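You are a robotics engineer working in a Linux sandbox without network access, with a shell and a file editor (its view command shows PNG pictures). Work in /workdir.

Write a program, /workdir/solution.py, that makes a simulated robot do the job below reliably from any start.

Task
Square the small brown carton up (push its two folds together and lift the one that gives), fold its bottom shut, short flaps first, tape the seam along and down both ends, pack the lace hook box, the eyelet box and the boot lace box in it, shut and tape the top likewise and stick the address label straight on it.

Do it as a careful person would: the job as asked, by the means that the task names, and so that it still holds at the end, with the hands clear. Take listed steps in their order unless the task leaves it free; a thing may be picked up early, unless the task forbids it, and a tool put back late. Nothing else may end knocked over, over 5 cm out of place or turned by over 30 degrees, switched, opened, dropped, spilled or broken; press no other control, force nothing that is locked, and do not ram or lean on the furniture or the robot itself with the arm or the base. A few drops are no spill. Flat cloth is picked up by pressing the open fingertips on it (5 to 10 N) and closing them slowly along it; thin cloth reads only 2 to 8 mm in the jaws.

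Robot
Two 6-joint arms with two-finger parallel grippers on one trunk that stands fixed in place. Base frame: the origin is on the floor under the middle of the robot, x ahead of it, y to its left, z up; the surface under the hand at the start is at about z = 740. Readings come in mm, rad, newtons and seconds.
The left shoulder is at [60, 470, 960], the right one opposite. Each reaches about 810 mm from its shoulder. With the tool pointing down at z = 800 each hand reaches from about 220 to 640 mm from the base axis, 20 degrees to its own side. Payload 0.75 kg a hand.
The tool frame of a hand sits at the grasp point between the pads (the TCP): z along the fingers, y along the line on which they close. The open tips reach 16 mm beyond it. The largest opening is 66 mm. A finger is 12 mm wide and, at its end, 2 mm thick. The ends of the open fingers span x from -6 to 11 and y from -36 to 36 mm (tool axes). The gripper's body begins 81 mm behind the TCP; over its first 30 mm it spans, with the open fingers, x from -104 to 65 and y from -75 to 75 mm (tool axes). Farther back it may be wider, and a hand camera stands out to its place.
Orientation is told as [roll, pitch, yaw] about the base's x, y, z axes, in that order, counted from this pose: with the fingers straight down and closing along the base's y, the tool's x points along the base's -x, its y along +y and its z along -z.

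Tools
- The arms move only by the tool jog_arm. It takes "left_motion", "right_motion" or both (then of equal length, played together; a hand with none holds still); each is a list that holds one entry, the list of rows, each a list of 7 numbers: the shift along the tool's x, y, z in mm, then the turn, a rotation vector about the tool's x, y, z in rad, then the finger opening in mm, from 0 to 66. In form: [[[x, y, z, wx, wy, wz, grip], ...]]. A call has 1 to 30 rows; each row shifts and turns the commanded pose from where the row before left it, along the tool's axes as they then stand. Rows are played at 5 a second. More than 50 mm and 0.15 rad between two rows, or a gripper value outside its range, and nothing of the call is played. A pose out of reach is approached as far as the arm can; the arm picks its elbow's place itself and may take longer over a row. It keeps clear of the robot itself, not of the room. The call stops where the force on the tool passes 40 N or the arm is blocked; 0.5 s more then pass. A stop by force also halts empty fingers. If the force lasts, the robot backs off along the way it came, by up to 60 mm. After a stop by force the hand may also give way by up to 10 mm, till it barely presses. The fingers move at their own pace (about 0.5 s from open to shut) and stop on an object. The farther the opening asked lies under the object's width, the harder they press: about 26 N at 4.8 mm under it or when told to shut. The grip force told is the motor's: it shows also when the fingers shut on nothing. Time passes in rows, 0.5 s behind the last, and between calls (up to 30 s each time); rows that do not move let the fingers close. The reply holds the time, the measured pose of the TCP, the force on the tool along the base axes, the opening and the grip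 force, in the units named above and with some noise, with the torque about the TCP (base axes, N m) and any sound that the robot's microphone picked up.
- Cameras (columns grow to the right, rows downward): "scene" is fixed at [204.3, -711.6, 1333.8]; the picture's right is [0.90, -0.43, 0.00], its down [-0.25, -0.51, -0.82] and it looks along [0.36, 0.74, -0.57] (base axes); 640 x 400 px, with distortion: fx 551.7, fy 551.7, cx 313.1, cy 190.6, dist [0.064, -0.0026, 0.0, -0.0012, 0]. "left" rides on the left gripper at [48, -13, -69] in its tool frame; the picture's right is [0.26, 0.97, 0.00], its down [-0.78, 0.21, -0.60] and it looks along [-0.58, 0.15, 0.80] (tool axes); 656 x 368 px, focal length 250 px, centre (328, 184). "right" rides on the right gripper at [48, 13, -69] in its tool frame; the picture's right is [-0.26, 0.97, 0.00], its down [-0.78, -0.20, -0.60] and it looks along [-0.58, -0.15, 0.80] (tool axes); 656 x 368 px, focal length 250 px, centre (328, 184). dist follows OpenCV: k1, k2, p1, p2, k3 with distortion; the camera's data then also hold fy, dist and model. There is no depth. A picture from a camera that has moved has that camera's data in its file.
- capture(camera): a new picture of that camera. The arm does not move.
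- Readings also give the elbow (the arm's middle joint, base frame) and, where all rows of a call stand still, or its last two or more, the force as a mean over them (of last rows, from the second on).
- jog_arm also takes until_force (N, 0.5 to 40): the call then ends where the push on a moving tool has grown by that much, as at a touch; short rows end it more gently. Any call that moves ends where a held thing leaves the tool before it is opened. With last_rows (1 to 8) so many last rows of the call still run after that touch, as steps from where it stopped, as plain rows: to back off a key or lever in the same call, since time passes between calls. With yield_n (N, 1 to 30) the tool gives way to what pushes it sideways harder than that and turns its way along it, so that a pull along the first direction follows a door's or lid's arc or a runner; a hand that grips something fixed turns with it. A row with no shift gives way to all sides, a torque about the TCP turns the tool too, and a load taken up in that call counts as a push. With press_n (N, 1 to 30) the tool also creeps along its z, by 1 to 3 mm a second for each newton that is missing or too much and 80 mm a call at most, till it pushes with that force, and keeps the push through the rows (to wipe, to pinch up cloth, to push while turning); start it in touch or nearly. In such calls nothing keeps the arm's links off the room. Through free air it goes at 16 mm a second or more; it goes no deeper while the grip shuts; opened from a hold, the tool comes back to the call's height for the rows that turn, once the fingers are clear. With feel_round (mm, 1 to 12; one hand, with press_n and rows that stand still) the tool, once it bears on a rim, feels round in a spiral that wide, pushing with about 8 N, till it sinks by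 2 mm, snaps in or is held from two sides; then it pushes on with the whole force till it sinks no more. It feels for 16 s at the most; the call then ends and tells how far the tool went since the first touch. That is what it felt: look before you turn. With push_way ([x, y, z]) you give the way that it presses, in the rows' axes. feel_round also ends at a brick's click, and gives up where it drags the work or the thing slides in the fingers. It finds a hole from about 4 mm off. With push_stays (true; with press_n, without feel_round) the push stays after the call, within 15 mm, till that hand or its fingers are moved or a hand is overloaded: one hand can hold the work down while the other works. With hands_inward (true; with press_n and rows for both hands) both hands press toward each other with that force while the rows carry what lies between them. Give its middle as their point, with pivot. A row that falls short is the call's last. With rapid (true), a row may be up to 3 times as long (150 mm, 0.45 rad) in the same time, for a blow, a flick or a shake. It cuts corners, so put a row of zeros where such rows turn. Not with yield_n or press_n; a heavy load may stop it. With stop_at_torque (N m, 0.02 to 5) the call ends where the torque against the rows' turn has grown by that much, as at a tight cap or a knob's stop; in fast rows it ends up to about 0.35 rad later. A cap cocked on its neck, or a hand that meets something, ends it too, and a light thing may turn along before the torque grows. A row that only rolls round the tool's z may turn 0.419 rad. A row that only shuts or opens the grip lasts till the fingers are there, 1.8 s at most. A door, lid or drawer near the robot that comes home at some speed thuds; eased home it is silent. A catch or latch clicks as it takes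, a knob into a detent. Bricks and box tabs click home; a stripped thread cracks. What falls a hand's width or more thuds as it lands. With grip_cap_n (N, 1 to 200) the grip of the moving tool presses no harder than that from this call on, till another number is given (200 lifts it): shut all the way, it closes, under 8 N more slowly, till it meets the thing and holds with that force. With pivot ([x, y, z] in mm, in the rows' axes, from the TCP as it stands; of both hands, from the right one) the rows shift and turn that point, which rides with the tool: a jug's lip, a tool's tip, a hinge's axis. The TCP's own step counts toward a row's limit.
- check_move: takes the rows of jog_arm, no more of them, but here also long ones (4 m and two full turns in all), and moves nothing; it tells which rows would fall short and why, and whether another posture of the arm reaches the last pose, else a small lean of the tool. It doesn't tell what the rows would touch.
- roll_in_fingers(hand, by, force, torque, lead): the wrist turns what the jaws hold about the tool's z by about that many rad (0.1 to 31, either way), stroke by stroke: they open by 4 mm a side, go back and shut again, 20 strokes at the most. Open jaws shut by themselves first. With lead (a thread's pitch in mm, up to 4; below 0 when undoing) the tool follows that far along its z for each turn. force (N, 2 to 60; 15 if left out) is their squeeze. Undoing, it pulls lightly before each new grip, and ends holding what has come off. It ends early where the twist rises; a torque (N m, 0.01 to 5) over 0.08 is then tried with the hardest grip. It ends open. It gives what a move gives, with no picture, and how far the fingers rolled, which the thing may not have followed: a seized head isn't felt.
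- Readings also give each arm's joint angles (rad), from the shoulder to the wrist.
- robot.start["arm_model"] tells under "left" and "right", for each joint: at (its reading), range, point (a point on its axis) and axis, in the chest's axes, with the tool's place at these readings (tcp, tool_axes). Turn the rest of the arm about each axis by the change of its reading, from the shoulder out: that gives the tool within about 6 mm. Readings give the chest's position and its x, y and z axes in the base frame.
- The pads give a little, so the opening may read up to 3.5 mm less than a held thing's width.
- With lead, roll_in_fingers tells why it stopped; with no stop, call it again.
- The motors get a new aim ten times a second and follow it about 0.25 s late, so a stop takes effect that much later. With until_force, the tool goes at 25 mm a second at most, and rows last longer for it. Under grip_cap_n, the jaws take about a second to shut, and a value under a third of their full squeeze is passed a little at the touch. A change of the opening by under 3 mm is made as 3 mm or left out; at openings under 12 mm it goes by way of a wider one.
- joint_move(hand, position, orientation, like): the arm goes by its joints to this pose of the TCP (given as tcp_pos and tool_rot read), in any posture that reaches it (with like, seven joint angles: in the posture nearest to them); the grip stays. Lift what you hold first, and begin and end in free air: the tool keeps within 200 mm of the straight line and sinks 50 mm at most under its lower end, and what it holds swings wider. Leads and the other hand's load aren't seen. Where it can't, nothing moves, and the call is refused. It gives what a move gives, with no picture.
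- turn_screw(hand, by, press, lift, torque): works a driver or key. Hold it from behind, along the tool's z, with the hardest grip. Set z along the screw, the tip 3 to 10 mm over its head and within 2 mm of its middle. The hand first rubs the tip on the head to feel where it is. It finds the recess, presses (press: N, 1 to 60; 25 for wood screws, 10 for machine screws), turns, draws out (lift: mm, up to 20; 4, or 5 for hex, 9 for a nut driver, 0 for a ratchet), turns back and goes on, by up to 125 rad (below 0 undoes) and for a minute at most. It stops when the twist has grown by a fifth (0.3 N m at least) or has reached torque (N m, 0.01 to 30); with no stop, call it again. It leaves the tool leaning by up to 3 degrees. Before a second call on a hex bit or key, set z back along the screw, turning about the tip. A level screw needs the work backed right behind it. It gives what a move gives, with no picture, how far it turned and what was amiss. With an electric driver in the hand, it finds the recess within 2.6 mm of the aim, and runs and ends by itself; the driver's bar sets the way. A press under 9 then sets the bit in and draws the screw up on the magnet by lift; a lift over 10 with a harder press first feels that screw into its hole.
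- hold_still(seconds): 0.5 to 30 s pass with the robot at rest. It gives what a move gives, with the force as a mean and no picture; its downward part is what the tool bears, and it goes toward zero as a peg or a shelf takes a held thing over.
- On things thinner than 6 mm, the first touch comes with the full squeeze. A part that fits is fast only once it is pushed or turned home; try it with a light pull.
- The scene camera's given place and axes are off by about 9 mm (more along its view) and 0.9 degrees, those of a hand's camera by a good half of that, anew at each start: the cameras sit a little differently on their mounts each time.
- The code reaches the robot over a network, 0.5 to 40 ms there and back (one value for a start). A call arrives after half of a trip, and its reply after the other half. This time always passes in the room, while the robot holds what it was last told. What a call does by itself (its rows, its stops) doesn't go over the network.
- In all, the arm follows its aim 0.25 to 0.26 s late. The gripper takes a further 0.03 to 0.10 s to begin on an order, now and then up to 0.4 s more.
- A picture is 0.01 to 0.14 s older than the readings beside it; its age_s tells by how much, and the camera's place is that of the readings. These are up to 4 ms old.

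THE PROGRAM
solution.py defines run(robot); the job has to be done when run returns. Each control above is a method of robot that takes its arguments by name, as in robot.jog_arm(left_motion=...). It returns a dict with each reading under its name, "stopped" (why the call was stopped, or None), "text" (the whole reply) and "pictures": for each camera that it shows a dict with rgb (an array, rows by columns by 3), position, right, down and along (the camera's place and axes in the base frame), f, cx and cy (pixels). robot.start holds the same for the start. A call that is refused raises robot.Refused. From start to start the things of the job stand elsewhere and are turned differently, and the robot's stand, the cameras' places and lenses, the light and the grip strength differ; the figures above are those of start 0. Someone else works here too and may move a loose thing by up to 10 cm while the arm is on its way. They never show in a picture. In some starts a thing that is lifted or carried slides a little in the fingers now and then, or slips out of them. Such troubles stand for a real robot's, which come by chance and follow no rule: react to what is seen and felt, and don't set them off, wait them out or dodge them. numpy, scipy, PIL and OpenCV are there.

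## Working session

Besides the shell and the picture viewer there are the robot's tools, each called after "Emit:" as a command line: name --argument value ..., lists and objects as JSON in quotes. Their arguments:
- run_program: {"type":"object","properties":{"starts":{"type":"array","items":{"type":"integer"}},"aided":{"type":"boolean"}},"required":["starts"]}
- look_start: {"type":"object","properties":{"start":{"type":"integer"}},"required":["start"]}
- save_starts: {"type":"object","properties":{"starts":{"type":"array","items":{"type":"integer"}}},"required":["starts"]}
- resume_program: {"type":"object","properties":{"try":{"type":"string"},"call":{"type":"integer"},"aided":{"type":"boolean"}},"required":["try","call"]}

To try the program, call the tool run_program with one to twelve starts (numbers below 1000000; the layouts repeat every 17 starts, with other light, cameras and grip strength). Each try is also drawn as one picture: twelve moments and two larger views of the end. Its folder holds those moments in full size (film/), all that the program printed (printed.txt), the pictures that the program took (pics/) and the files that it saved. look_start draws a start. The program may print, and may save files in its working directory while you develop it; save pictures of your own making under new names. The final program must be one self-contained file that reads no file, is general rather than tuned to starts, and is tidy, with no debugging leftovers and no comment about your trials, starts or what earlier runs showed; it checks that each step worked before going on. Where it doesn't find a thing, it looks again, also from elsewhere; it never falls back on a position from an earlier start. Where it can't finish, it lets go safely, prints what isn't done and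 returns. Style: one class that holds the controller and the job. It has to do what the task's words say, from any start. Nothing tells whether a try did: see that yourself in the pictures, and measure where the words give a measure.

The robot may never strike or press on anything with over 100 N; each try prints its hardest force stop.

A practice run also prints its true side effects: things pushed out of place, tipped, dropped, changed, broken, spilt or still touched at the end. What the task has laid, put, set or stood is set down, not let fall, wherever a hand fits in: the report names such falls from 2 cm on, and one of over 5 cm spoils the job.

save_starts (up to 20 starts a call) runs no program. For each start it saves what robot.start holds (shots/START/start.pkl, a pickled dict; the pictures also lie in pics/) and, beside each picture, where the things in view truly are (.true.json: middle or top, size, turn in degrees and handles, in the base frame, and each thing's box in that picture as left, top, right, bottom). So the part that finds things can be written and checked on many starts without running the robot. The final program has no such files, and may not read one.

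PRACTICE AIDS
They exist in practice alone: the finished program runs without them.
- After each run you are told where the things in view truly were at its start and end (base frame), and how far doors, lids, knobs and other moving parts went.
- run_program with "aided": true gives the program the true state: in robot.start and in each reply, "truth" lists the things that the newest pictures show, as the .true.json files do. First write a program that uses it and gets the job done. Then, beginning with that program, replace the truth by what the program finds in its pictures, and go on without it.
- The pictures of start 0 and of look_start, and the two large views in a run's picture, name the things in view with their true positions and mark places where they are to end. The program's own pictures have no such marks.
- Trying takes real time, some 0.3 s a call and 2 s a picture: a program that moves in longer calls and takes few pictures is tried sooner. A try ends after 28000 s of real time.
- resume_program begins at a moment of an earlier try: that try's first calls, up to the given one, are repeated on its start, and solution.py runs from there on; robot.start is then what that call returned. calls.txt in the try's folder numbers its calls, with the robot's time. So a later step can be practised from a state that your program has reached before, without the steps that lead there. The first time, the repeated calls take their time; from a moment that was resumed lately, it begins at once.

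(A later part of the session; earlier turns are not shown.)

```bash
cd /workdir; cat src/70_pack.py src/80_job.py src/90_run.py; sed -n 312,334p src/10_head.py
```

```text
    # -------------------------------------------------------------------------------------------------- packing

    def grasp_of(self, name, heading, dip, beyond, depth):
        """The tool's pose in a box's own axes, for a grasp across its width and this far beyond its middle."""
        return level(heading) * beyond + Z * (GOODS[name][1][2] - depth), pointing(heading, dip)

    def picking_way(self, name, *grasp):
        pose = absolute(self.place_of(name), self.grasp_of(name, *grasp))
        return [shifted(pose, 15 * Z - 80 * pose[1][:, 2]), shifted(pose, 25 * Z), pose]

    def pick(self, hand, name, grasps):
        """Lift one of the goods with the best of these grasps."""
        _, over, grasp = self.reach_for(hand, name, partial(self.picking_way, name), grasps, 66)
        self.move(**{hand: over})
        self.settle(hand)
        self.move(8, **{hand: grasp})
        self.settle(hand)
        if not -6 < self.fingers(hand, 0) - GOODS[name][1][1] < 3:
            raise RuntimeError(f'the fingers missed the {name}')
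        self.take_up(hand, name, relative(self.place_of(name), grasp))
        self.nudge(hand, 70 * Z, 15)

    def packing_grasps(self, name):
        return [(heading, *STOWAGE[name].grasp, -4) for heading in (0, 180)]

    def fitting(self, hand, name, grasps, enough):
        """Those of the grasps for which the hand has this much room."""
        return [grasp for grasp in grasps if self.choose(
            hand, [(None, self.picking_way(name, *grasp))], (name, *SIDE), 66, enough).room >= enough]

    def passing_place(self, name):
        """A free place that both hands reach, and the left hand's grasps that fit it.

        It is on the table or the board if that can be, else on top of another of the goods.
        """
        (middle, axes), spots = self.place_of('board'), []
        for x, y, yaw in PASSING_SPOTS:
            on_board = (np.abs(([x, y, 0] - middle) @ axes) < np.divide(BOARD, 2) - 22)[:2].all()
            spots.append(((x, y, yaw, TABLE + BOARD[2] * on_board), 'board' if on_board else name))
        spots += [(self.things[base].at + [0, 0, 0, GOODS[base][1][2]], base) for base in GOODS
                  if base != name and base in self.things]
        for taking, enough in ((9, 9), (4, 4), (0, 9), (0, 0), (self.least_room(), 4), (self.least_room(), 0)):
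            grasps = self.fitting('left', name, PASSING_GRASPS, taking)
            for at, base in spots if grasps else []:
                at = np.array(at, float)
                with self.supposing(name, at):
                    if (self.leeway(self.things[name].shape(at), name, base) > 2 * enough
                            and self.fitting('right', name, self.packing_grasps(name), enough + 4)
                            and self.fitting('left', name, grasps, enough)):
                        return at, self.fitting('left', name, grasps, enough)
        raise RuntimeError(f'there is no place to pass the {name} on')

    def lay_down(self, hand, at):
        """Set the box in the hand down at this place and let go of it."""
        rest = absolute((np.r_[at[:2], at[3]], yawed(at[2])), self.arm[hand].grasp)
        self.prepare(hand, [(None, [shifted(rest, 70 * Z), shifted(rest, 20 * Z)])])
        self.set_down(hand, rest)
        self.put_down(hand).at = at
        self.fingers(hand, 66)
        self.nudge(hand, 90 * Z)

    def pass_on(self, name):
        """With the left hand, put one of the goods down where the right hand can take it."""
        at, grasps = self.passing_place(name)
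        self.pick('left', name, grasps)
        self.lay_down('left', at)
        self.park('left')

    def pack(self, name):
        """Set one of the goods in the carton.

        It enters lengthwise and is turned between the flaps; then it leans outward, so that the hand clears them.
        """
        carton, stow, (_, width, height) = self.things['carton'], STOWAGE[name], GOODS[name][1]
        if np.linalg.norm(self.things[name].at[:2] - carton.at[:2]) < SHORT:
            return self.check_packed(name)
        for box in [box for box in GOODS if box in self.things and self.retries][::-1]:
            with suppress(RuntimeError):
                self.inspect(box, 'left', dip=65, distance=330)
        self.inspect('carton', 'right', dip=65)
        if not self.fitting('right', name, self.packing_grasps(name), 6 - 4 * self.retries):
            self.pass_on(name)
        self.pick('right', name, self.packing_grasps(name))
        grasp = self.arm['right'].grasp
        ahead = bearing(grasp[1][:, 2])

        def pose(side, share, z, lean=0, yaw=90):
            axes = turn(lean * level(carton.at[2] + 90)) @ yawed(carton.at[2] + yaw * side - ahead)
            middle = np.r_[self.by_carton(stow.along * share, stow.across * side * (share + 1) / 2)[:2], z + height / 2]
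            return absolute((middle - axes[:, 2] * height / 2, axes), grasp)

        def way(side):
            floor = carton.rim - stow.depth
            return [pose(side, 0.3, carton.rim + FLAP + 25, yaw=25), pose(side, 0.3, carton.rim + 25, yaw=25),
                    pose(side, 0.3, carton.rim + 25), pose(side, 1, max(floor + 14, carton.rim - 35), stow.lean),
                    pose(side, 1, floor + 3, stow.lean)]

        ways = ((side, way(side)) for side in ((1, -1) if carton.at[4] < carton.at[6] + 7 else (-1, 1)))
        _, entered, mouth, inside, rest = way(self.prepare('right', ways, ['carton', 'table']))
        self.settle('right')
        self.move(15, right=entered)
        self.move(15, 10, right=mouth)
        self.settle('right')
        self.move(10, right=inside)
        self.settle('right')
        self.move(5, right=rest)
        thing = self.put_down('right')
        thing.at = np.r_[self.by_carton(stow.along, stow.across)[:2], carton.at[2] + 90, carton.rim - stow.depth]
        self.fingers('right', width + 10)
        for station in (inside, mouth, shifted(mouth, FLAP * Z)):
            self.move(12, right=station)
        self.check_packed(name)

    def check_packed(self, name):
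        """See the box in the carton, or else that it lies nowhere outside."""
        thing, carton = self.things[name], self.things['carton']
        views = [self.peek('right', self.by_carton(0, 0, -60), carton.at[2], 85, 300)]
        if self.share(views, thing.colours, thing.shape(self.measure(views, thing, thing.at)[0])) < 0.4:
            thing.at[3] = TABLE
            with suppress(RuntimeError):
                self.find(name, self.overview('right'), 'right')
            if np.linalg.norm(thing.at[:2] - carton.at[:2]) > LONG:
                raise RuntimeError(f'the {name} is not in the carton')
        del self.things[name]

    # ------------------------------------------------------------------------------------------------ labelling

    def label_grasp(self, heading, dip, roll):
        """The tool's pose in the label's axes: aslant on the end that overhangs the feeder, jaws above each other."""
        inset = 13 + 3 * self.retries
        return tip_at(np.array([inset - LABEL[0] / 2, -22 * np.sign(heading), 0]), pointing(heading, dip, roll))

    def label_way(self, *grasp):
        place, pose = self.place_of('label'), self.label_grasp(*grasp)
        back = -40 * level(grasp[0])
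        return [absolute(place, shifted(pose, off)) for off in (back + 60 * Z, back, 0, [-15, 0, 15], [-50, 0, 60])]

    def on_top(self, end, pose, along=0, up=0):
        """A pose that is told in the axes of a label in the middle of the carton's top, pointing to this end."""
        axes = yawed(self.things['carton'].at[2] + end)
        return absolute((self.by_carton(0, 0, CARD + up) + axes @ [along, -6, 0], axes), pose)

    def dabbing(self, end, along, across, up, heading, dip):
        return self.on_top(end, tip_at(np.array([along, across, up]), pointing(heading, dip), FINGERTIP + 5 * X))

    def fetch_label(self):
        """Draw the label off its feeder, with the hand and grasp that have most room there and on the carton."""
        plans = []
        for hand, end in (('left', 180), ('right', 0)):
            for grasp in LABEL_GRASPS:
                laying = [self.on_top(end, self.label_grasp(*grasp), *at) for at in ((16, 115), (0, 9))]
                room = min(self.choose(hand, [(None, self.label_way(*grasp))], ('label', *SIDE), 30).room,
                           self.choose(hand, [(None, laying)], ('carton', *SIDE), 10).room)
                plans.append((min(room, 12), -len(plans), hand, end, grasp))
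        _, _, hand, end, grasp = max(plans)
        self.things['label'].spread = 12, 12, 8, 6
        _, before, at, loose, clear = self.reach_for(hand, 'label', self.label_way, [grasp], 30)
        self.move(**{hand: before})
        self.settle(hand)
        self.move(8, **{hand: at})
        self.settle(hand)
        self.fingers(hand, 0)
        self.label_hold = hand, end, self.label_grasp(*grasp)
        self.move(5, **{hand: loose})
        self.move(8, **{hand: clear})
        with suppress(RuntimeError):
            for _ in range(3):
                self.nudge(hand, 30 * Z, 15)

    def lay_label(self, hand, end, held):
        """Lay the label on the top, and have the other hand press it before letting go."""
        hanging = (dots([brick((-50, -38, -80), (57, 38, 0))]) - held[0]) @ held[1]
        self.arm[hand].spheres = np.c_[hanging, np.full(len(hanging), 3)]
        self.prepare(hand, [(None, [self.on_top(end, held, 16, 115)])])
        self.arm[hand].spheres = np.zeros((0, 4))
        self.settle(hand)
        for along, up in ((16, 75), (16, 60), (8, 40), (2, 20), (0, 9)):
            self.move(5, **{hand: self.on_top(end, held, along, up)})
        helper = other(hand)
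        self.dab(helper, end, 12, 16, self.face_label(helper, end, [(12, 16)]))
        self.fingers(hand, 10)
        self.label_hold, self.label_laid = None, True
        self.nudge(hand, -42 * unit(self.aim(hand)[1][:, 2] * [1, 1, 0]), 3)
        self.nudge(helper, 15 * Z, 5)
        for side in SIDE:
            self.withdraw(side)
            self.park(side)

    def stick_label(self):
        """Stick the label on the carton's top and press it down all over, as far as that is still to do."""
        if not self.label_laid:
            if not self.label_hold:
                self.fetch_label()
            self.lay_label(*self.label_hold)
        spots = list(product((20, 0, -20), (-16, 6, 28)))
        stance = self.face_label('right', 0, spots)
        for along, across in spots:
            self.move(8, right=self.dabbing(0, along, across, 14, *stance))
            self.dab('right', 0, along, across, stance)
        self.nudge('right', 15 * Z, 5)
        self.withdraw('right')
        self.check_label()

    def check_label(self):
        """See that the label lies straight on the carton's top."""
        carton = self.things['carton']
        carton.colours = 'card', 'amber', 'white'
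        views = self.inspect('carton', 'right', dip=70, distance=300)
        middle = self.by_carton(0, 0, CARD)
        self.label_laid = self.recognise('label', views, (*middle[:2], carton.at[2], middle[2]))
        if not self.label_laid:
            raise RuntimeError('the label is not on the carton')
        if abs(wrap(self.things['label'].at[2] - carton.at[2], 180)) > 10:
            print('The label sticks askew.')

    def face_label(self, hand, end, spots):
        """Bring the open fingers over the label; gives the heading and dip in which they reach these spots on it."""
        stances = product((end + 90, end + 70) if hand == 'right' else (-90, -110, -125), (60, 50, 40, 35))
        ways = ((stance, [self.dabbing(end, *spots[0], 60, *stance)] + [self.dabbing(end, *at, 0, *stance) for at in spots])
                for stance in stances)
        return self.prepare(hand, ways, ['carton'], 56)

    def dab(self, hand, end, along, across, stance):
        self.move(8, **{hand: self.dabbing(end, along, across, 3, *stance)})
        self.move(4, 3, **{hand: (*self.dabbing(end, along, across, 0, *stance), -14 * Z)})

    # -------------------------------------------------------------------------------------------------- the job

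    def steps(self):
        return [('finding the things', self.survey),
                ('making room', self.push_board),
                ('squaring the carton up', self.square_up),
                ('standing the carton on its top flaps', self.stand_up),
                ('folding the short bottom flaps', self.start_short_flaps),
                ('creasing the short bottom flaps', self.crease_short_flaps),
                ('placing the carton for taping', partial(self.shift_carton, BOTTOM_SPOT)),
                ('shutting and taping the bottom', self.shut_and_tape),
                ('turning the carton over', self.turn_over),
                ('placing the carton for packing', partial(self.shift_carton, TOP_SPOT)),
                *((f'packing the {name}', partial(self.pack, name)) for name in GOODS),
                ('folding the short top flaps', self.crease_short_flaps),
                ('shutting and taping the top', self.shut_and_tape),
                ('sticking the label on', self.stick_label)]

    def let_go(self, hand):
        """Put back what the hand holds, or else open it where it is, and take it out of the way."""
        arm = self.arm[hand]
        if arm.held and self.width(hand) < 12:
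            self.put_down(hand)
        if not arm.held and self.width(hand) > 1:
            self.fingers(hand, min(66, self.width(hand) + 12))
        with suppress(RuntimeError):
            self.withdraw(hand)
        if arm.held:
            name, thing = arm.held
            self.return_gun() if name == 'tape gun' else self.lay_down(hand, thing.at)
        self.park(hand)

    def recover(self):
        """After a step has failed: free both hands, see how the carton now stands, and put it right."""
        for hand in ('right', 'left') * 2:
            with suppress(Exception):
                self.let_go(hand)
        if 'carton' in self.things:
            with suppress(Exception):
                self.inspect('carton', 'right', 'left')
        if self.spot is not None and not (self.label_hold or self.arm['right'].held or self.arm['left'].held):
            with suppress(Exception):
                self.put_back()

    def attempt(self, title, step):
        for self.retries in range(5):
            try:
                step()
                return True
            except Exception as trouble:
                print(f'Trouble in {title}: {trouble}.')
                self.recover()
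        return False

    def work(self):
        steps = self.steps()
        while steps and self.attempt(*steps[0]):
            steps.pop(0)
        print('Not done: ' + '; '.join(title for title, _ in steps) + '.' if steps else 'The carton is packed and labelled.')


def run(robot):
    CartonPacker(robot).work()
            parts.append(a + 1.5 * along + up * high + CORNERS @ edges)
    return parts


def lying_carton(at):
    """at: x, y and yaw of the wall on the table, and the angle to which the carton is open."""
    angle = np.clip(at[3], 0, 135)
    middle = np.r_[at[:2], TABLE + CARD] + blend(level(at[2]), Z, angle) * SHORT
    return placed(tube(angle, [0] * 4, [0] * 4), middle, yawed(at[2]) @ UPRIGHT)


def upturned_carton(at):
    """at: x, y, yaw, the angle of the corners, and the angles of the four flaps on top; it stands on the others."""
    return placed(tube(at[3], at[4:8], [0] * 4), np.r_[at[:2], TABLE + FLAP + HIGH], yawed(at[2]))


def upright_carton(at):
    return placed(tube(at[3], at[4:8], [90] * 4), np.r_[at[:2], TABLE + CARD + HIGH - 1], yawed(at[2]))


def resting(parts):
    """The shape of a rigid thing that stands level; at: x, y, yaw, z."""
    return lambda at: placed(parts, np.r_[at[:2], at[3]], yawed(at[2]))
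```

```bash
cd /workdir; cat src/50_square.py; cat dev/harness.py dev/j3.py dev/b.sh dev/ed.py
```

```text
    # ----------------------------------------------------------------------------------- squaring and standing up

    def push_board(self):
        """Push the board a little to the left if it takes up the place where both hands can work on the carton."""
        needed = upturned_carton(np.r_[RIGHTMOST_SPOT, 90, np.zeros(4)])
        if self.leeway(needed, *(set(self.things) - {'board'}), fixtures=False) > 0:
            return

        def way(dip):
            place = self.place_of('board')
            return [absolute(place, tip_at(np.array([0, along - BOARD[1] / 2, up]), pointing(90, dip)))
                    for along, up in ((-18, 110), (-18, 0), (BOARD_SHIFT - 4, 2), (BOARD_SHIFT - 20, 6))]

        ways = ((dip, way(dip)[:2]) for dip in (68, 76))
        _, before, end, clear = way(self.prepare('right', ways, ['table', 'carton'], 66))
        self.move(12, right=shifted(before, 12 * Z))
        self.settle('right')
        self.move(4, right=(*before, -6 * Z))
        self.move(4, right=(*shifted(end, (self.miss('right')[2] - 2) * Z), 6 * unit(end[0] - before[0])))
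        self.move(8, right=clear)
        self.nudge('right', 110 * Z)
        by = self.place_of('board')[1][:2, 1] * BOARD_SHIFT
        for name in ('board', *GOODS):
            self.things[name].at[:2] += by

    def by_lying(self, along, up):
        """A point by the lying carton: from the middle of its lower wall toward its right fold, and over the table."""
        at = self.things['carton'].at
        return np.r_[at[:2], TABLE + up] + along * level(at[2])

    def lower_finger(self, along, up, axes, out):
        """The pose that has the end of the lower finger, this far off the tool's axis, at a point by the carton."""
        return tip_at(self.by_lying(along, up), axes, FINGERTIP - Y * out * np.sign(axes[2, 1]))

    def stop_way(self, heading, dip, roll):
        """How the shut left fingers come to stand on the table, with their upper edge against the left fold."""
        axes = pointing(self.things['carton'].at[2] + heading, dip, roll)
        return [self.lower_finger(along, up, axes, 2.5) for along, up in ((-140, 95), (-114, 12), (-104, 0))]

    def hook(self, roll, angle, out=0, dx=0, dz=0):
        """The pose of the right fingertip at the right fold, or this far out from it, with the carton thus open."""
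        along, up, _ = blend(X, Y, angle) * (2 * SHORT + 1 + out)
        axes = pointing(self.things['carton'].at[2] + 180, 65, roll)
        return self.lower_finger(LONG + along + dx, CARD + up + dz, axes, 20)

    def leaning(self, roll, angle):
        """The same, bearing down on the fold, so that the carton does not slide while it is leant over."""
        return (*self.hook(roll, angle, np.interp(angle, (108, 134), (-8, -1))), -np.interp(angle, (100, 125), (7, 0)) * Z)

    def hook_way(self, roll):
        first = self.things['carton'].at[3]
        return [self.hook(roll, first, 15, 0, 85), self.hook(roll, first, 11)] + [
            self.hook(roll, angle) for angle in np.linspace(first, 133, 6)]

    def squaring_room(self, enough):
        """The least room that hands and carton would have in squaring it and standing it up, where it lies."""
        at, ignore = self.things['carton'].at, ('carton', 'table', *SIDE)
        room = self.leeway(lying_carton(np.r_[at[:3], 133]), 'carton', fixtures=False)
        for hand, way, choices, opening in (('right', self.hook_way, ROLLS, 40), ('left', self.stop_way, STOPS, 0),
                                            ('right', self.raising_way, RAISINGS, 52)):
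            if room >= enough:
                options = ((choice, way(*choice)) for choice in choices)
                room = min(room, self.choose(hand, options, ignore, opening, enough).room)
        return room

    def roomy_place(self):
        """The nearest place for the flat carton that leaves good room to work, or else as much as there is."""
        here = self.things['carton'].at
        places = [np.array([*place, here[3]], float)
                  for place in product(range(340, 480, 15), range(-240, -50, 15), range(-111, -68, 7))]
        places.sort(key=lambda at: np.linalg.norm((at - here) * [1, 1, 3, 0]))
        for enough, at in product((16, 10, 5, 0), places):
            with self.supposing('carton', at):
                if self.leeway(lying_carton(at), 'carton') > enough and self.squaring_room(enough) >= enough:
                    return at
        raise RuntimeError('there is no room to square the carton')

    def slide_flat(self):
        """Press both right fingertips on the flat carton and slide it to where there is room to work on it."""
        carton, goal = self.things['carton'], self.roomy_place()

        def way(heading, dip):
            pose = tip_at(np.array([SHORT, 0, 3 * CARD]), pointing(heading, dip))
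            start, end = (absolute((np.r_[at[:2], TABLE], yawed(at[2])), pose) for at in (carton.at, goal))
            return [shifted(start, 170 * Z), start, end, shifted(end, 140 * Z)]

        _, start, end, above = self.reach_for('right', 'carton', way, list(product((90, 135), (86, 80))), 66, ['table'])
        self.move(15, right=shifted(start, 12 * Z))
        self.move(4, 3, right=(*start, -14 * Z))
        self.move(8, right=(*end, 5 * unit(end[0] - start[0]) - 14 * Z))
        self.move(4, 3, right=end)
        carton.at = goal
        self.move(8, right=above)
        self.inspect('carton', 'right')

    def break_open(self, roll, height):
        """Push the flat carton's folds together and lift the right one, which gives only if met at its crease."""
        carton, along, stop = self.things['carton'], level(self.things['carton'].at[2]), self.aim('left')
        self.move(4, 2, right=(*self.hook(roll, 0, 10, 0, -CARD), -8 * Z))
        table, rise = self.miss('right')[2], height - 1

        def squeeze(angle, force, up):
            self.move(5, 4, left=(*stop, force * along - 6 * Z),
                      right=(*self.hook(roll, angle, 0, 0, table + up), -force * along))
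            return (self.miss('right') - self.miss('left')) @ along

        for _ in range(4):
            self.move(3, right=self.hook(roll, 0, 9, 0, table + rise - CARD))
            spare = squeeze(0, 6, rise - CARD)
            error = rise + self.miss('right')[2] - height
            if abs(error) < 0.7:
                break
            rise -= 0.8 * error
        carton.at[:2] += np.clip(spare + 1, -8, 8) * along[:2]
        for angle, force, up in ((0, 22, rise - CARD), (17, 22, 0), (35, 10, 0)):
            spare = squeeze(angle, force, up)
            if spare < -10 and self.width('right') < 41:
                self.move(5, right=self.hook(roll, angle, 0, 0, 25), left=shifted(stop, 15 * Z))
                return False
        if spare > 7:
            self.move(5, right=(*self.hook(roll, 2, 0, 0, table), -10 * along), left=(*stop, 10 * along))
            self.move(5, right=self.hook(roll, 2, 10, 0, table), left=shifted(stop, -5 * along))
        return spare <= 7

    def square_up(self):
        """Open the flat carton, and lean it over the other way till its creases let it stand square."""
        carton, heights = self.things['carton'], [9.5, 10.3, 9, 11, 8.2, 9.5, 10.3]
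        carton.spread, carton.least = (12, 12, 5, 20), (-np.inf, -np.inf, -np.inf, 2)
        while carton.at[3] < 84:
            if not heights:
                raise RuntimeError('the carton does not open square')
            for enough in (8, 6, 3, 0):
                if carton.at[3] < 60 and self.squaring_room(enough) < enough:
                    self.slide_flat()
            self.reach_for('left', 'carton', self.stop_way, STOPS, 0, ['table'])
            roll, = self.prepare('right', ((choice, self.hook_way(*choice)) for choice in ROLLS), ('carton', 'table'), 40)
            if self.refresh('carton', [self.snap('right'), self.snap('left')], 'right') < 15:
                self.open_carton(roll, heights.pop(0))
            self.inspect('carton', 'right')

    def open_carton(self, roll, height):
        carton = self.things['carton']
        axes, angle = self.aim('left')[1], carton.at[3]
        self.move(left=self.lower_finger(-114, 12, axes, 2.5), right=self.hook(roll, angle, 11, 0, 8))
        self.settle(*SIDE)
        self.move(4, left=(*self.lower_finger(-112, 0, axes, 2.5), -5 * Z))
        self.move(4, left=self.lower_finger(-104, self.miss('left')[2] - 1, axes, 2.5))
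        if angle > 8 or self.break_open(roll, height):
            self.move(5, left=self.aim('left'), right=self.hook(roll, angle if angle > 8 else 35, 0, -8))
            self.play(right=[self.hook(roll, a, 0, -7) for a in np.linspace(max(angle, 35), 82, 13)])
            if np.linalg.norm(self.miss('right')) > 18:
                self.play(right=[self.hook(roll, a, 0, -3) for a in range(77, 30, -5)])
                raise RuntimeError('the opening carton is caught on something')
            self.move(3, 4, right=self.leaning(roll, 81))
            carton.at[3] = 90
            self.nudge('left', 15 * unit(Z - axes[:, 2]))
            self.withdraw('left', 190)
            self.play(right=[self.leaning(roll, a) for a in np.linspace(82, 138, 14)])
            self.wait(30)
            self.play(right=[self.hook(roll, a, 0, -9, np.interp(a, (70, 100, 130), (12, 0, -6)))
                             for a in range(125, 69, -5)])
            self.nudge('right', 40 * Z)
        else:
            self.withdraw('left')
        self.withdraw('right', 70)
        self.park('left')

    @staticmethod
    def pinch(crease, yaw, pitch, heading=0, aside=0, back=38):
        """The pose of the fingers on a long flap; it rises by this pitch from its crease, toward the carton's right."""
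        axes = yawed(yaw - 90) @ spin(1, np.radians(pitch))
        return tip_at(crease + axes @ [-back, aside, 0], axes @ pointing(heading, 0, -90), 3 * X)

    @staticmethod
    def right_crease(spot, rim):
        return np.r_[spot[:2], rim] + (SHORT + CARD / 2) * level(spot[2] - 90)

    def free_spot(self, spot, shape, needs=lambda at: []):
        """The place near this one where the standing carton has room, and a way for each (hand, opening, ways)."""
        best, found = -np.inf, None
        for cost, shift in SHIFTS:
            at = np.r_[np.add(spot, shift), 90, np.zeros(4)]
            if 10 - cost > best:
                room = min(10, self.leeway(shape(at), 'carton') - 5)
                for hand, opening, ways in needs(at) if room - cost > best else []:
                    if room - cost > best:
                        room = min(room, self.choose(hand, ways, ('carton', *SIDE), opening, room).room)
                if room > self.least_room() and room - cost > best:
                    best, found = room - cost, at
        if found is None:
            raise RuntimeError('there is no free place for the carton')
        return found

    def raising_way(self, heading, dip, spot=FOLDING_SPOT):
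        """How the right hand takes the lying carton by its upper bottom flap and stands it on its top flaps.

        The carton is swung only in the air, since dragging it sideways would shut its soft creases again.
        """
        yaw = self.things['carton'].at[2] + 180
        crease = self.by_lying(0, 2 * SHORT + 1.5 * CARD) + HIGH * level(yaw + 90)
        end = self.right_crease(spot, TABLE + FLAP + 2 * HIGH)
        start, rest = self.pinch(crease, yaw, dip, heading), self.pinch(end, spot[2], 90, heading)
        lifted = crease + 115 * Z + 20 * level(yaw - 90)
        swing = [self.pinch(lifted + (end + 60 * Z - lifted) * [t, t, t ** 4], yaw + (spot[2] - yaw) * t,
                            dip + (90 - dip) * t, heading) for t in np.linspace(0, 1, 8)]
        before = shifted(start, 62 * level(yaw + 90) - 3 * Z)
        return [shifted(before, 30 * Z), before, start, *swing, rest]

    def carry_by_flap(self, way):
        """Shut the fingers on a flap at the way's first pose, carry the carton along it and let go."""
        self.move(12, right=way[0])
        self.settle('right')
        if not 1 < self.fingers('right', 0) < 7:
            self.fingers('right', 52)
            self.nudge('right', -65 * way[0][1][:, 2], 12)
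            raise RuntimeError('the fingers missed the flap')
        self.play(right=[pose for a, b in zip(way, way[1:-1]) for pose in between(a, b, 15, 4.5)])
        self.set_down('right', way[-1], 28)
        self.fingers('right', 36)

    def stand_up(self):
        """Stand the squared carton on its top flaps."""
        carton, spot = self.things['carton'], self.free_spot(FOLDING_SPOT, upturned_carton)
        way = self.reach_for('right', 'carton', self.raising_way, [(*choice, spot) for choice in RAISINGS], 52)
        self.move(right=way[1])
        self.carry_by_flap(way[2:])
        spot[3] = carton.at[3]
        self.stands(upturned_carton, spot, TABLE + FLAP + 2 * HIGH)
        self.nudge('right', -80 * self.aim('right')[1][:, 2])
        self.inspect('carton', 'right', 'left')

    def stands(self, shape, at, rim):
        """Note that the carton now stands with open flaps, whose long creases are at this height."""
        self.add('carton', shape, at, ('card',), ('amber',), (12, 12, 6, 5, 15, 15, 15, 15), range(-30, 150, 10)).rim = rim
        self.spot = None

    def working_ways(self, at):
        """The tightest ways that the hands take at the carton if it stands here: in taping it and clamping it."""
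        with self.supposing('carton', at):
            flap, aside, (dips,), (roll,) = LONG_PUSHERS['left']
            holding = self.pushing(flap, 100, dips, roll, aside), self.holding(*ON_SEAM), self.holding(*BY_SEAM)
            needs = [('right', 22, [(None, self.far_way(*FAR_STARTS[2]) + self.near_way(NEAR_PITCHES[-1]))]),
                     ('left', 66, [(None, [pose[:2] for pose in holding])])]
            if self.things['carton'].shape is upturned_carton:
                needs += self.turning_ways(np.r_[at[:2], TURNED_YAW], 0.15)
            return needs

    def shift_carton(self, spot):
        """Lift the empty carton by a long flap and stand it on the free place nearest to the spot."""
        carton = self.things['carton']
        spot = self.free_spot(spot, carton.shape, self.working_ways)

        def way(heading):
            pitch = 90 - carton.at[4]
            start = self.pinch(self.right_crease(carton.at, carton.rim), carton.at[2], pitch, heading)
            end = self.pinch(self.right_crease(spot, carton.rim), spot[2], pitch, heading)
            return [shifted(start, -85 * start[1][:, 2]), start, shifted(start, 28 * Z), shifted(end, 28 * Z), end]

        self.carry_by_flap(self.reach_for('right', 'carton', way, [(0,), (15,), (-15,)], 60)[1:])
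        carton.at[:3] = self.spot = spot[:3]
        self.nudge('right', -80 * self.aim('right')[1][:, 2])
        self.inspect('carton', 'right', 'left')

    def push_back(self, wall):
        """If the carton has strayed from its spot toward a wall's side (right, far, left, near), push it back by that wall."""
        carton, inward = self.things['carton'], level(self.spot[2] + 90 + 90 * wall)
        stray = (self.spot[:2] - carton.at[:2]) @ inward[:2]
        if stray < 18:
            return
        goal = np.r_[carton.at[:2] + stray * inward[:2], self.spot[2]]

        def pose(at, gap, dip, roll):
            heading, half = at[2] + 90 + 90 * wall, (SHORT, LONG)[wall % 2] + CARD + gap
            return tip_at(np.r_[at[:2], carton.rim - 60] - half * level(heading), pointing(heading, dip, roll))

        def way(*stance):
            return [shifted(pose(carton.at, 26, *stance), 130 * Z), pose(carton.at, 26, *stance), pose(goal, 3, *stance)]

        ways = [(stance, way(*stance)) for stance in product((45, 58, 68, 32), (0, 180))]
        hand = max(SIDE, key=lambda hand: self.choose(hand, ways, ['carton'], 66).room)
        _, before, end = way(*self.prepare(hand, ways, ['carton'], 66))
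        self.move(**{hand: before})
        self.settle(hand)
        with suppress(RuntimeError):
            self.move(6, **{hand: end})
        carton.at[:3] = goal
        self.nudge(hand, -22 * inward)
        self.withdraw(hand)
        self.inspect('carton', hand, other(hand))

    def put_back(self):
        """Push the carton back to its spot by each wall that a hand has room for."""
        for wall in (3, 0, 2, 1):
            with suppress(RuntimeError):
                self.push_back(wall)


# ======================================================================== dev harness
import sys, pickle, time, traceback, marshal, types, glob, os, json
np.set_printoptions(precision=1, suppress=True, linewidth=220)
class Spy:
    def __init__(y, robot, s): y.r = robot; y.s = s
    def __getattr__(y, k): return getattr(y.r, k)
    def capture(y, camera):
        y.got = r = y.r.capture(camera=camera); y.s.n += 1; y.s.take(r); return r
class Dev(CartonPacker):
    def __init__(s, robot):
        s.n = 0; s.T = {}; s.shots = []; s.trace = []; s.out = open('log.txt', 'w', buffering=1); s.t0 = time.time()
        super().__init__(Spy(robot, s)); s.take(robot.start)
    def log(s, *a): print(f"[{s.n} {s.reply['time']:.0f}s]", *a, file=s.out)
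    def take(s, r):
        s.fresh = {t['name'].replace('small brown carton ', ''): t for t in r.get('truth', [])}; s.T.update(s.fresh)
    def call(s, control, **k):
        s.n += 1
        try: r = super().call(control, **k)
        except s.robot.Refused as e: s.n -= 1; s.log('  REFUSED', control, str(e)[:200]); raise
        s.take(r)
        ex = [x for x in r['text'].split('\n') if not x.startswith(('left_', 'right_', 'chest', 'time', 'right joints', 'left joints', 'stops so far', 'Stops so far'))]
        if ex and control != 'capture': s.log('  !!', control, [x[:200] for x in ex], np.array(r['left_force']), np.array(r['right_force']))
        return r
    def snap(s, camera):
        v = super().snap(camera); r = s.reply; v.index = len(s.shots)
        s.shots.append(dict(n=s.n, cam=camera, reply={k: x for k, x in r.items() if k not in ('pictures', 'truth')}, T=dict(s.T), fresh=list(s.fresh),
            nominal=s.nominal, pic={k: x for k, x in s.robot.got['pictures'][camera].items() if k != 'rgb'}, mount=dict(s.mount), off={h: s.arm[h].offset for h in SIDE},
            things={k: t.at.copy() for k, t in s.things.items()}, stage=getattr(s, 'stage', '')))
        return v
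    def name_of(s, thing): return next((k for k, t in s.things.items() if t is thing), str(thing.colours))
    def measure(s, views, thing, guess):
        at, sup = super().measure(views, thing, guess)
        s.log('  measure', s.name_of(thing), [v.index for v in views], 'from', np.array(guess), 'to', at, f'sup {sup:.2f} sh {s.share(views, thing.colours, thing.shape(at)):.2f}', s.true_of(thing)); return at, sup
    def true_of(s, thing):
        if len(thing.colours) == 4: return ''
        k = {'card': 'small brown carton', 'blue': 'lace hook box', 'yellow': 'eyelet box', 'green': 'boot lace box', 'white': 'address label', 'red': 'red tape gun'}[thing.colours[0]]
        if s.name_of(thing) == 'board': k = 'goods board'
        t = s.T.get(k)
        if not t: return ''
        if k == 'small brown carton' and 'left wall' in s.T:
            W = s.T['left wall']['now']; fl = {k.replace(' flap', '').replace(' bottom', 'B').replace(' top', 'T'): round(v['now']) for k, v in s.T.items() if 'flap' in k and abs(v['now']) > 2}
            c = np.array(t['centre'], float)
            if c[2] > 770:
                sg = 1 if c[2] > 830 else -1; u = level(t['yaw']); v = np.cross(Z, u) * sg; c = c + v * 1.75 + blend(u, v, W) * 70
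            return f"TRUE {c} {t['yaw']} tilt {t['tilt']} W {W} {fl}"
        return f"TRUE {t['centre']} {t['yaw']} tilt {t['tilt']}"
    def align(s, views, colours, shape, guess, *a):
        at, sup = super().align(views, colours, shape, guess, *a)
        if len(guess) < 3: s.log('  align', [v.index for v in views], at, f'sup {sup:.2f}', s.T.get('red tape gun', {}).get('centre'))
        return at, sup
    def calibrate(s, views):
        sup = super().calibrate(views); s.log('calibrate', f'{sup:.2f}', s.things['carton'].at, s.true_of(s.things['carton']), {h: np.degrees(a.offset) for h, a in s.arm.items()}, s.mount); return sup
    def choose(s, hand, options, *a, **k):
        t = time.time(); seen = []; b = super().choose(hand, ((seen.append(o) or o) for o in options), *a, **k)
        if sys._getframe(1).f_code.co_name == 'prepare' and b.room < 5: s.log('  WHY', [why(s, hand, p, *a[:2]) for c, p in seen[:8]])
        if sys._getframe(1).f_code.co_name == 'prepare' and (b.room < 5 or getattr(b, 'choice', 0) is not None): s.log('  choose', hand, getattr(b, 'choice', None), f'room {b.room:.0f}', np.degrees(getattr(b, 'start', 0)).round(), f'{time.time() - t:.1f}s')
        return b
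    def follow(s, paths, pushes=None):
        try:
            super().follow(paths, pushes)
            if getattr(s, 'watch', 0) and s.arm['right'].held and s.arm['right'].push.any(): s.snap('scene')
        finally:
            for h in paths:
                a = s.arm[h]; s.trace.append(dict(h=h, n=s.n, who=sys._getframe(1).f_code.co_name, cmd=inverse(h, [a.command], np.sign(a.goal[4]))[0], q=s.read_joints(h), sense=a.sense, push=a.push, held=bool(a.loads), F=s.reply[h + '_force'], adrift=a.adrift, rows=len(paths[h]), last=np.diff(np.array(paths[h])[-3:], axis=0)))
            f = sys._getframe(1)
            while f.f_code.co_name in ('play', 'move', 'nudge', 'follow', 'roll', 'press_on', 'fold_both', 'dab'): f = f.f_back
            if f.f_code.co_name not in ('travel', 'withdraw'):
                out = ''
                for h in SIDE:
                    a = s.arm[h]
                    if h in paths or a.push.any():
                        p, R = s.pose(h); out += f" {h[0].upper()} tip{(p + R @ a.tip).round(1)} m{s.miss(h)} F{np.array(s.reply[h + '_force']).round()}" + (f" w{s.width(h)} g{s.reply[h + '_grasp_force']}" if abs(s.width(h) - a.grip) > 0.5 else '')
                if s.arm['right'].held and s.arm['right'].held[0] == 'tape gun' and 'red tape gun' in s.fresh and type(s) is Dev and 'carton' in s.things: out += s.roller()
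                c = s.things.get('carton'); tr = s.true_of(c) if c else ''
                s.log(f'   .{f.f_code.co_name}:{f.f_lineno}', out.replace('[ ', '[').replace('  ', ' ').replace('. ', ' ').replace('.]', ']'), tr if tr != getattr(s, 'tr', '') else ''); s.tr = tr
    def wait(s, seconds):
        r = super().wait(seconds)
        if seconds > 1: s.log('   .wait', r['left_width'], r['right_width'], r['right_grasp_force'], s.true_of(s.things['carton']))
        return r
    def sight_gun(s):
        s.stage0, s.stage = getattr(s, 'stage', ''), 'sight'
        try: super().sight_gun()
        finally: s.stage = s.stage0; s.log('  SIGHT aside', s.aside)
    def roller(s):
        g = s.T['red tape gun']; c = np.array(g['centre'], float); d = np.array(g['handles'][0]) - c; G0 = s.pose('right')[1] @ s.arm['right'].grasp[1].T
        def f(w):
            G = turn(w) @ G0; y = np.radians(g['yaw'])
            return np.r_[(G @ [-93.4, -17.5, 0] - d) / .5, (np.degrees(np.arccos(np.clip(G[2, 2], -1, 1))) - g['tilt']) / .3, (G[1, 0] * np.cos(y) - G[0, 0] * np.sin(y)) / (.005 * np.hypot(G[0, 0], G[1, 0]) + 1e-3)]
        w = least_squares(f, np.zeros(3)).x; G = turn(w) @ G0; t = s.T['small brown carton']; u = level(t['yaw']); v = np.cross(Z, u) * (1 if t['centre'][2] > 830 else -1)
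        m = np.array(t['centre'], float) + v * 1.75 + blend(u, v, s.T['left wall']['now']) * 70 + Z * 53.5; far = u * np.sign(u @ level(s.things['carton'].at[2])); B = np.c_[far, np.cross(Z, far), Z]
        return f" ROLLER{(c + G @ GUN_ROLLER - m) @ B} turned{w @ G0} axle{np.degrees(G[:, 2] @ B)[[0, 2]]}"
    def err(s, h, tag=''):
        s.log('  ', tag, h, 'at', s.pose(h)[0], 'miss', s.miss(h), 'F', np.array(s.reply[h + '_force']), 'w', s.width(h))
    def save(s, name):
        import copy
        d = {k: v for k, v in s.__dict__.items() if k not in ('robot', 'reply', 'trace', 'shots', 'out', 't0', 'res')}
        d['things'] = {k: (t.colours, t.at, {a: b for a, b in vars(t).items() if a not in ('colours', 'at', 'shape', 'bulk')}, pack_fn(t.shape), pack_fn(t.bulk)) for k, t in s.things.items()}
        d['arm'] = {h: Record(**{**vars(a), 'held': a.held and (a.held[0], Record(**{**vars(a.held[1]), 'shape': pack_fn(a.held[1].shape), 'bulk': pack_fn(a.held[1].bulk)}))}) for h, a in s.arm.items()}
        pickle.dump(d, open(name + '.pkl', 'wb')); s.log('SAVED', name, 'call', s.n)
    def load(s, path):
        d = pickle.load(open(path, 'rb')); T = dict(s.T)
        d['things'] = {k: Record(colours=c, at=at, shape=unpack_fn(a), bulk=unpack_fn(b), **rest) for k, (c, at, rest, a, b) in d['things'].items()}
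        for a in d['arm'].values():
            if a.held: a.held[1].shape, a.held[1].bulk = unpack_fn(a.held[1].shape), unpack_fn(a.held[1].bulk)
        s.__dict__.update(d); s.T.update(T)
        if 'spot' not in d and hasattr(s.things['carton'], 'rim'): s.spot = np.array(TOP_SPOT if s.things['carton'].rim < 880 else (385, -150, 37), float)
        for t in [*s.things.values(), *(a.held[1] for a in s.arm.values() if a.held)]: t.least = getattr(t, 'least', -np.inf)
    def dump(s): pickle.dump(s.shots, open('shots.pkl', 'wb')); pickle.dump(s.trace, open('trace.pkl', 'wb'))
def pack_fn(f):
    if f is None: return None
    return f.__closure__[0].cell_contents if f.__closure__ else f.__name__
def unpack_fn(x): return None if x is None else globals()[x] if isinstance(x, str) else resting(x)
def run(robot):
    s = Dev(robot)
    try: job(s)
    except Exception: s.log('EXC', traceback.format_exc()[-1500:]); print('EXC', traceback.format_exc()[-120:])
    finally: s.log('END real', round(time.time() - s.t0)); s.dump()
def why(s,hand,poses,ignore=(),opening=None):
    way=poses[:1]+[p for a,b in zip(poses,poses[1:]) for p in between(a,b)]; ob=s.obstacles(ignore); out=[]
    names=['table','base','mast','leaflet','wall']['table' in ignore:]+[n for n,t in s.things.items() if n not in ignore for _ in (t.bulk or t.shape)(t.at)]
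    for bend in (1,-1):
        q=inverse(hand,way,bend)
        if not np.isfinite(q).all(): return 'far@%d/%d'%(np.isnan(q).any(1).argmax(),len(q))
        P,r=s.spheres(hand,q,s.arm[hand].grip if opening is None else opening); T={}
        for k,n in enumerate(names):
            g=gaps(P[:,2:],[b[k:k+1] for b in ob.boxes])[:,0]-r[2:]; T[f'{n}#{k}/s{g.min(0).argmin()+2}']=g.min(1)
        for h,(p,pr) in ob.arms.items():
            if h!=hand: T['arm']=(np.linalg.norm(P[:,:,None]-p[:,None],axis=3)-r[:,None]-pr).min((1,2))
        d=np.linalg.norm(P[:,10:,None]-P[:,None,:7],axis=3)-r[10:,None]-r[:7]; T[f'self/s{d.min((0,2)).argmin()+10}']=d.min((1,2))
        m=np.minimum(q-JOINT_LOW,JOINT_HIGH-q); T[f'joint{m.min(0).argmin()}']=300*m.min(1)-8; st=np.linalg.norm(P[:,9]-shoulder(hand),axis=1); T['near']=st-125; T['far']=2*(602-st); T['straight']=200*np.abs(q[:,4])-25
        k=min(T,key=lambda k:T[k].min()); out.append((T[k].min(),f'{k}@{T[k].argmin()}/{len(q)}'))
    return max(out)[1]
STOP = os.environ.get('X', None) or open('/workdir/tmp/stop').read().strip()
NAMES = 'survey room square stand short crease1 shift1 tape1 turn shift2 pack0 pack1 pack2 crease2 tape2 label'.split()
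def steps(s): return [(n, f) for n, (_, f) in zip(NAMES, s.steps())]
def key(r): return '%.1f_%.0f_%.0f' % (r['time'], r['left_tcp_pos'][0] * 10, r['right_tcp_pos'][1] * 10)
def job(s):
    S = steps(s); names = [n for n, _ in S]; first = 0
    if s.robot.start['time'] > 1:
        f = min(glob.glob('/workdir/tmp/ck/*.pkl'), key=lambda f: np.abs(np.array(os.path.basename(f).split('_')[:3], float) - np.array(key(s.robot.start).split('_'), float)) @ [1, 1, 1] - os.path.getmtime(f) * 1e-7)
        s.load(f); first = names.index(f[:-4].split('_')[-1]) + 1; s.log('LOADED', f)
    for name, fn in S[first:]:
        def step():
            s.stage = name; s.log('=====', name)
            try: fn()
            except Exception as e:
                s.log("TROUBLE", name, e if isinstance(e, RuntimeError) else repr(e) + traceback.format_exc()[-300:], '@' + '>'.join(f.name for f in traceback.extract_tb(e.__traceback__)[1:6] if f.name not in ('follow', 'play'))); s.dump(); raise
        if not s.attempt(name, step): s.log('GAVE UP', name); break
        s.wait(0.5); s.save('/workdir/tmp/ck/' + key(s.reply) + '_' + name); s.dump()
        if name == STOP: break
#!/bin/bash
# build a dev solution: src + harness + job file
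cd /workdir; cat src/[1-8]*.py dev/harness.py "$@" > solution.py; python3 -c "import ast;ast.parse(open('solution.py').read())"
def sub(p,a,b):
    p='/workdir/'+p; s=open(p).read(); assert a in s,(p,a); open(p,'w').write(s.replace(a,b))
def cut(p,a,b,new):
    p='/workdir/'+p; s=open(p).read(); i=s.index(a); j=s.index(b,i) if b else len(s); open(p,'w').write(s[:i]+new+s[j:])
```

```bash
cd /workdir; cat dev/t59.py; sed -n 1,40p dev/t22.py; ls runs | tail -14; cat dev/t58.py; cat dev/mall.sh
```

```text
exec(open('/workdir/dev/t22.py').read().split("if __name__")[0])
s,S,V=lazy('runs/099_start207'); things(s); th=s.things['boot lace box']; ims=[]
for i,at in ((87,(352.8,292,-2.1,749)),(88,(369.7,291.7,-2.1,749)),(94,(391.2,290.1,-1.9,749)),(95,(391.2,290.1,-1.9,749))):
    v=V(i); ims.append(overlay(s,v,v.rgb,th.shape(np.array(at)),th.colours))
sheet(ims,2)
exec(open('/workdir/dev/off.py').read())
import re
def view(s,d,S,F,i):
    x=S[i]; rgb=cv2.imread(F[i])[...,::-1].copy(); s.reply=x['reply']; v=replay(s,{'pictures':{x['cam']:{**x['pic'],'rgb':rgb}}}); v.rgb=rgb; return v
def lazy(d):
    S=pickle.load(open(d+'/shots.pkl','rb')); F=sorted(glob.glob(d+'/pics/*.png'),key=lambda f:int(f.split('/')[-1].split('_')[0]))[-len(S):]
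    s=CartonPacker(Replay(S[0]['reply'])); s.nominal=S[-1]['nominal']; s.mount=S[-1]['mount']
    for h in SIDE: s.arm[h].offset=S[-1]['off'][h]
    for i in range(3,min(32,len(S)),2): view(s,d,S,F,i)
    return s,S,lambda i:view(s,d,S,F,i)
def things(s):
    for name,(colour,size) in GOODS.items(): s.add(name,resting([block(size)]),(400,0,0,TABLE+BOARD[2]),(colour,'white'))
    s.add('label',resting([block(LABEL)]),(400,0,0,815),('white',)); s.add('tape gun',resting(GUN_BODY[:2]),(400,0,0,769),('red','amber'),('cloth',))
if __name__=='__main__':
  for d in sorted(glob.glob('/workdir/runs/090_start*')):
    s,S,V=lazy(d); things(s); out=[]
    for l in open(d+'/log.txt'):
        m=re.search(r'measure (label|tape gun|\w+ \w*\s?box) \[(\d+)\] from \[([^]]*)\] to \[([^]]*)\].*TRUE \[([^]]*)\]',l)
        if not m: continue
        at=np.array(m[4].split(),float); tr=np.array(m[5].split(','),float)
        if at[1]<-120 and m[1]!='tape gun': continue
        t=s.things[m[1]]; v=V(int(m[2])); a,sup=s.align([v],t.colours,t.shape,at,(12,12,8,12),(7,4,3))
        out.append(f"{m[1][:4]}/{v.camera[0]} dz{a[3]-at[3]:.0f} ({sup:.1f})")
    print(d[-3:],' | '.join(out))
098_start197
098_start198
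099_start199
099_start200
099_start201
099_start202
099_start203
099_start204
099_start205
099_start206
099_start207
099_start208
099_start209
099_start210
exec(open('/workdir/dev/off.py').read())
src=open('/workdir/dev/harness.py').read(); exec(src[src.index('def pack_fn'):src.index('def run(')])
import copy
S=pickle.load(open('runs/099_start204/shots.pkl','rb')); s=CartonPacker(Replay(S[82]['reply']))
d=pickle.load(open(glob.glob('tmp/ck/101[67]*shift2.pkl')[0],'rb'))
d['things'] = {k: Record(colours=c, at=at, shape=unpack_fn(a), bulk=unpack_fn(b), **rest) for k, (c, at, rest, a, b) in d['things'].items()}
s.__dict__.update(d)
for k,v in S[84]['things'].items(): s.things[k].at=v
print({k:t.at for k,t in s.things.items()})
s.arm['right'].goal=np.radians([-44.6,-25.5,108.5,-2.1,66.8,2.4])+s.arm['right'].offset; s.arm['left'].goal=np.radians([-0.4,-25.6,108.7,0.5,69.,1.5])+s.arm['left'].offset
goal=np.radians([73,34,80,-26,61,85]); ob=s.obstacles(); out=[]
for k in range(25):
    s.random=np.random.default_rng(k); p=s.route('right',goal,66); c=s.clearances('right',p,ob,66); out.append(p)
    print(k,len(p),'q4 min %.0f'%np.degrees(p[:,4]).min(),'room',c.min(1)[3:-3].min().round(),c.min(0).argmin(),'tcp zmin',chain('right',p).tcp[:-6,2].min().round(), 'xmin', chain('right',p).tcp[:,0].min().round())
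pickle.dump(out,open('tmp/routes.pkl','wb'))
#!/bin/bash
cd /workdir; (python3 dev/t6.py 0 2 4 6 8 10 12 14 16 > tmp/m1.txt &  python3 dev/t6.py 1 3 5 7 9 11 13 15 > tmp/m2.txt; wait); cat tmp/m1.txt tmp/m2.txt | sort -n | cut -c1-${W:-330}
```

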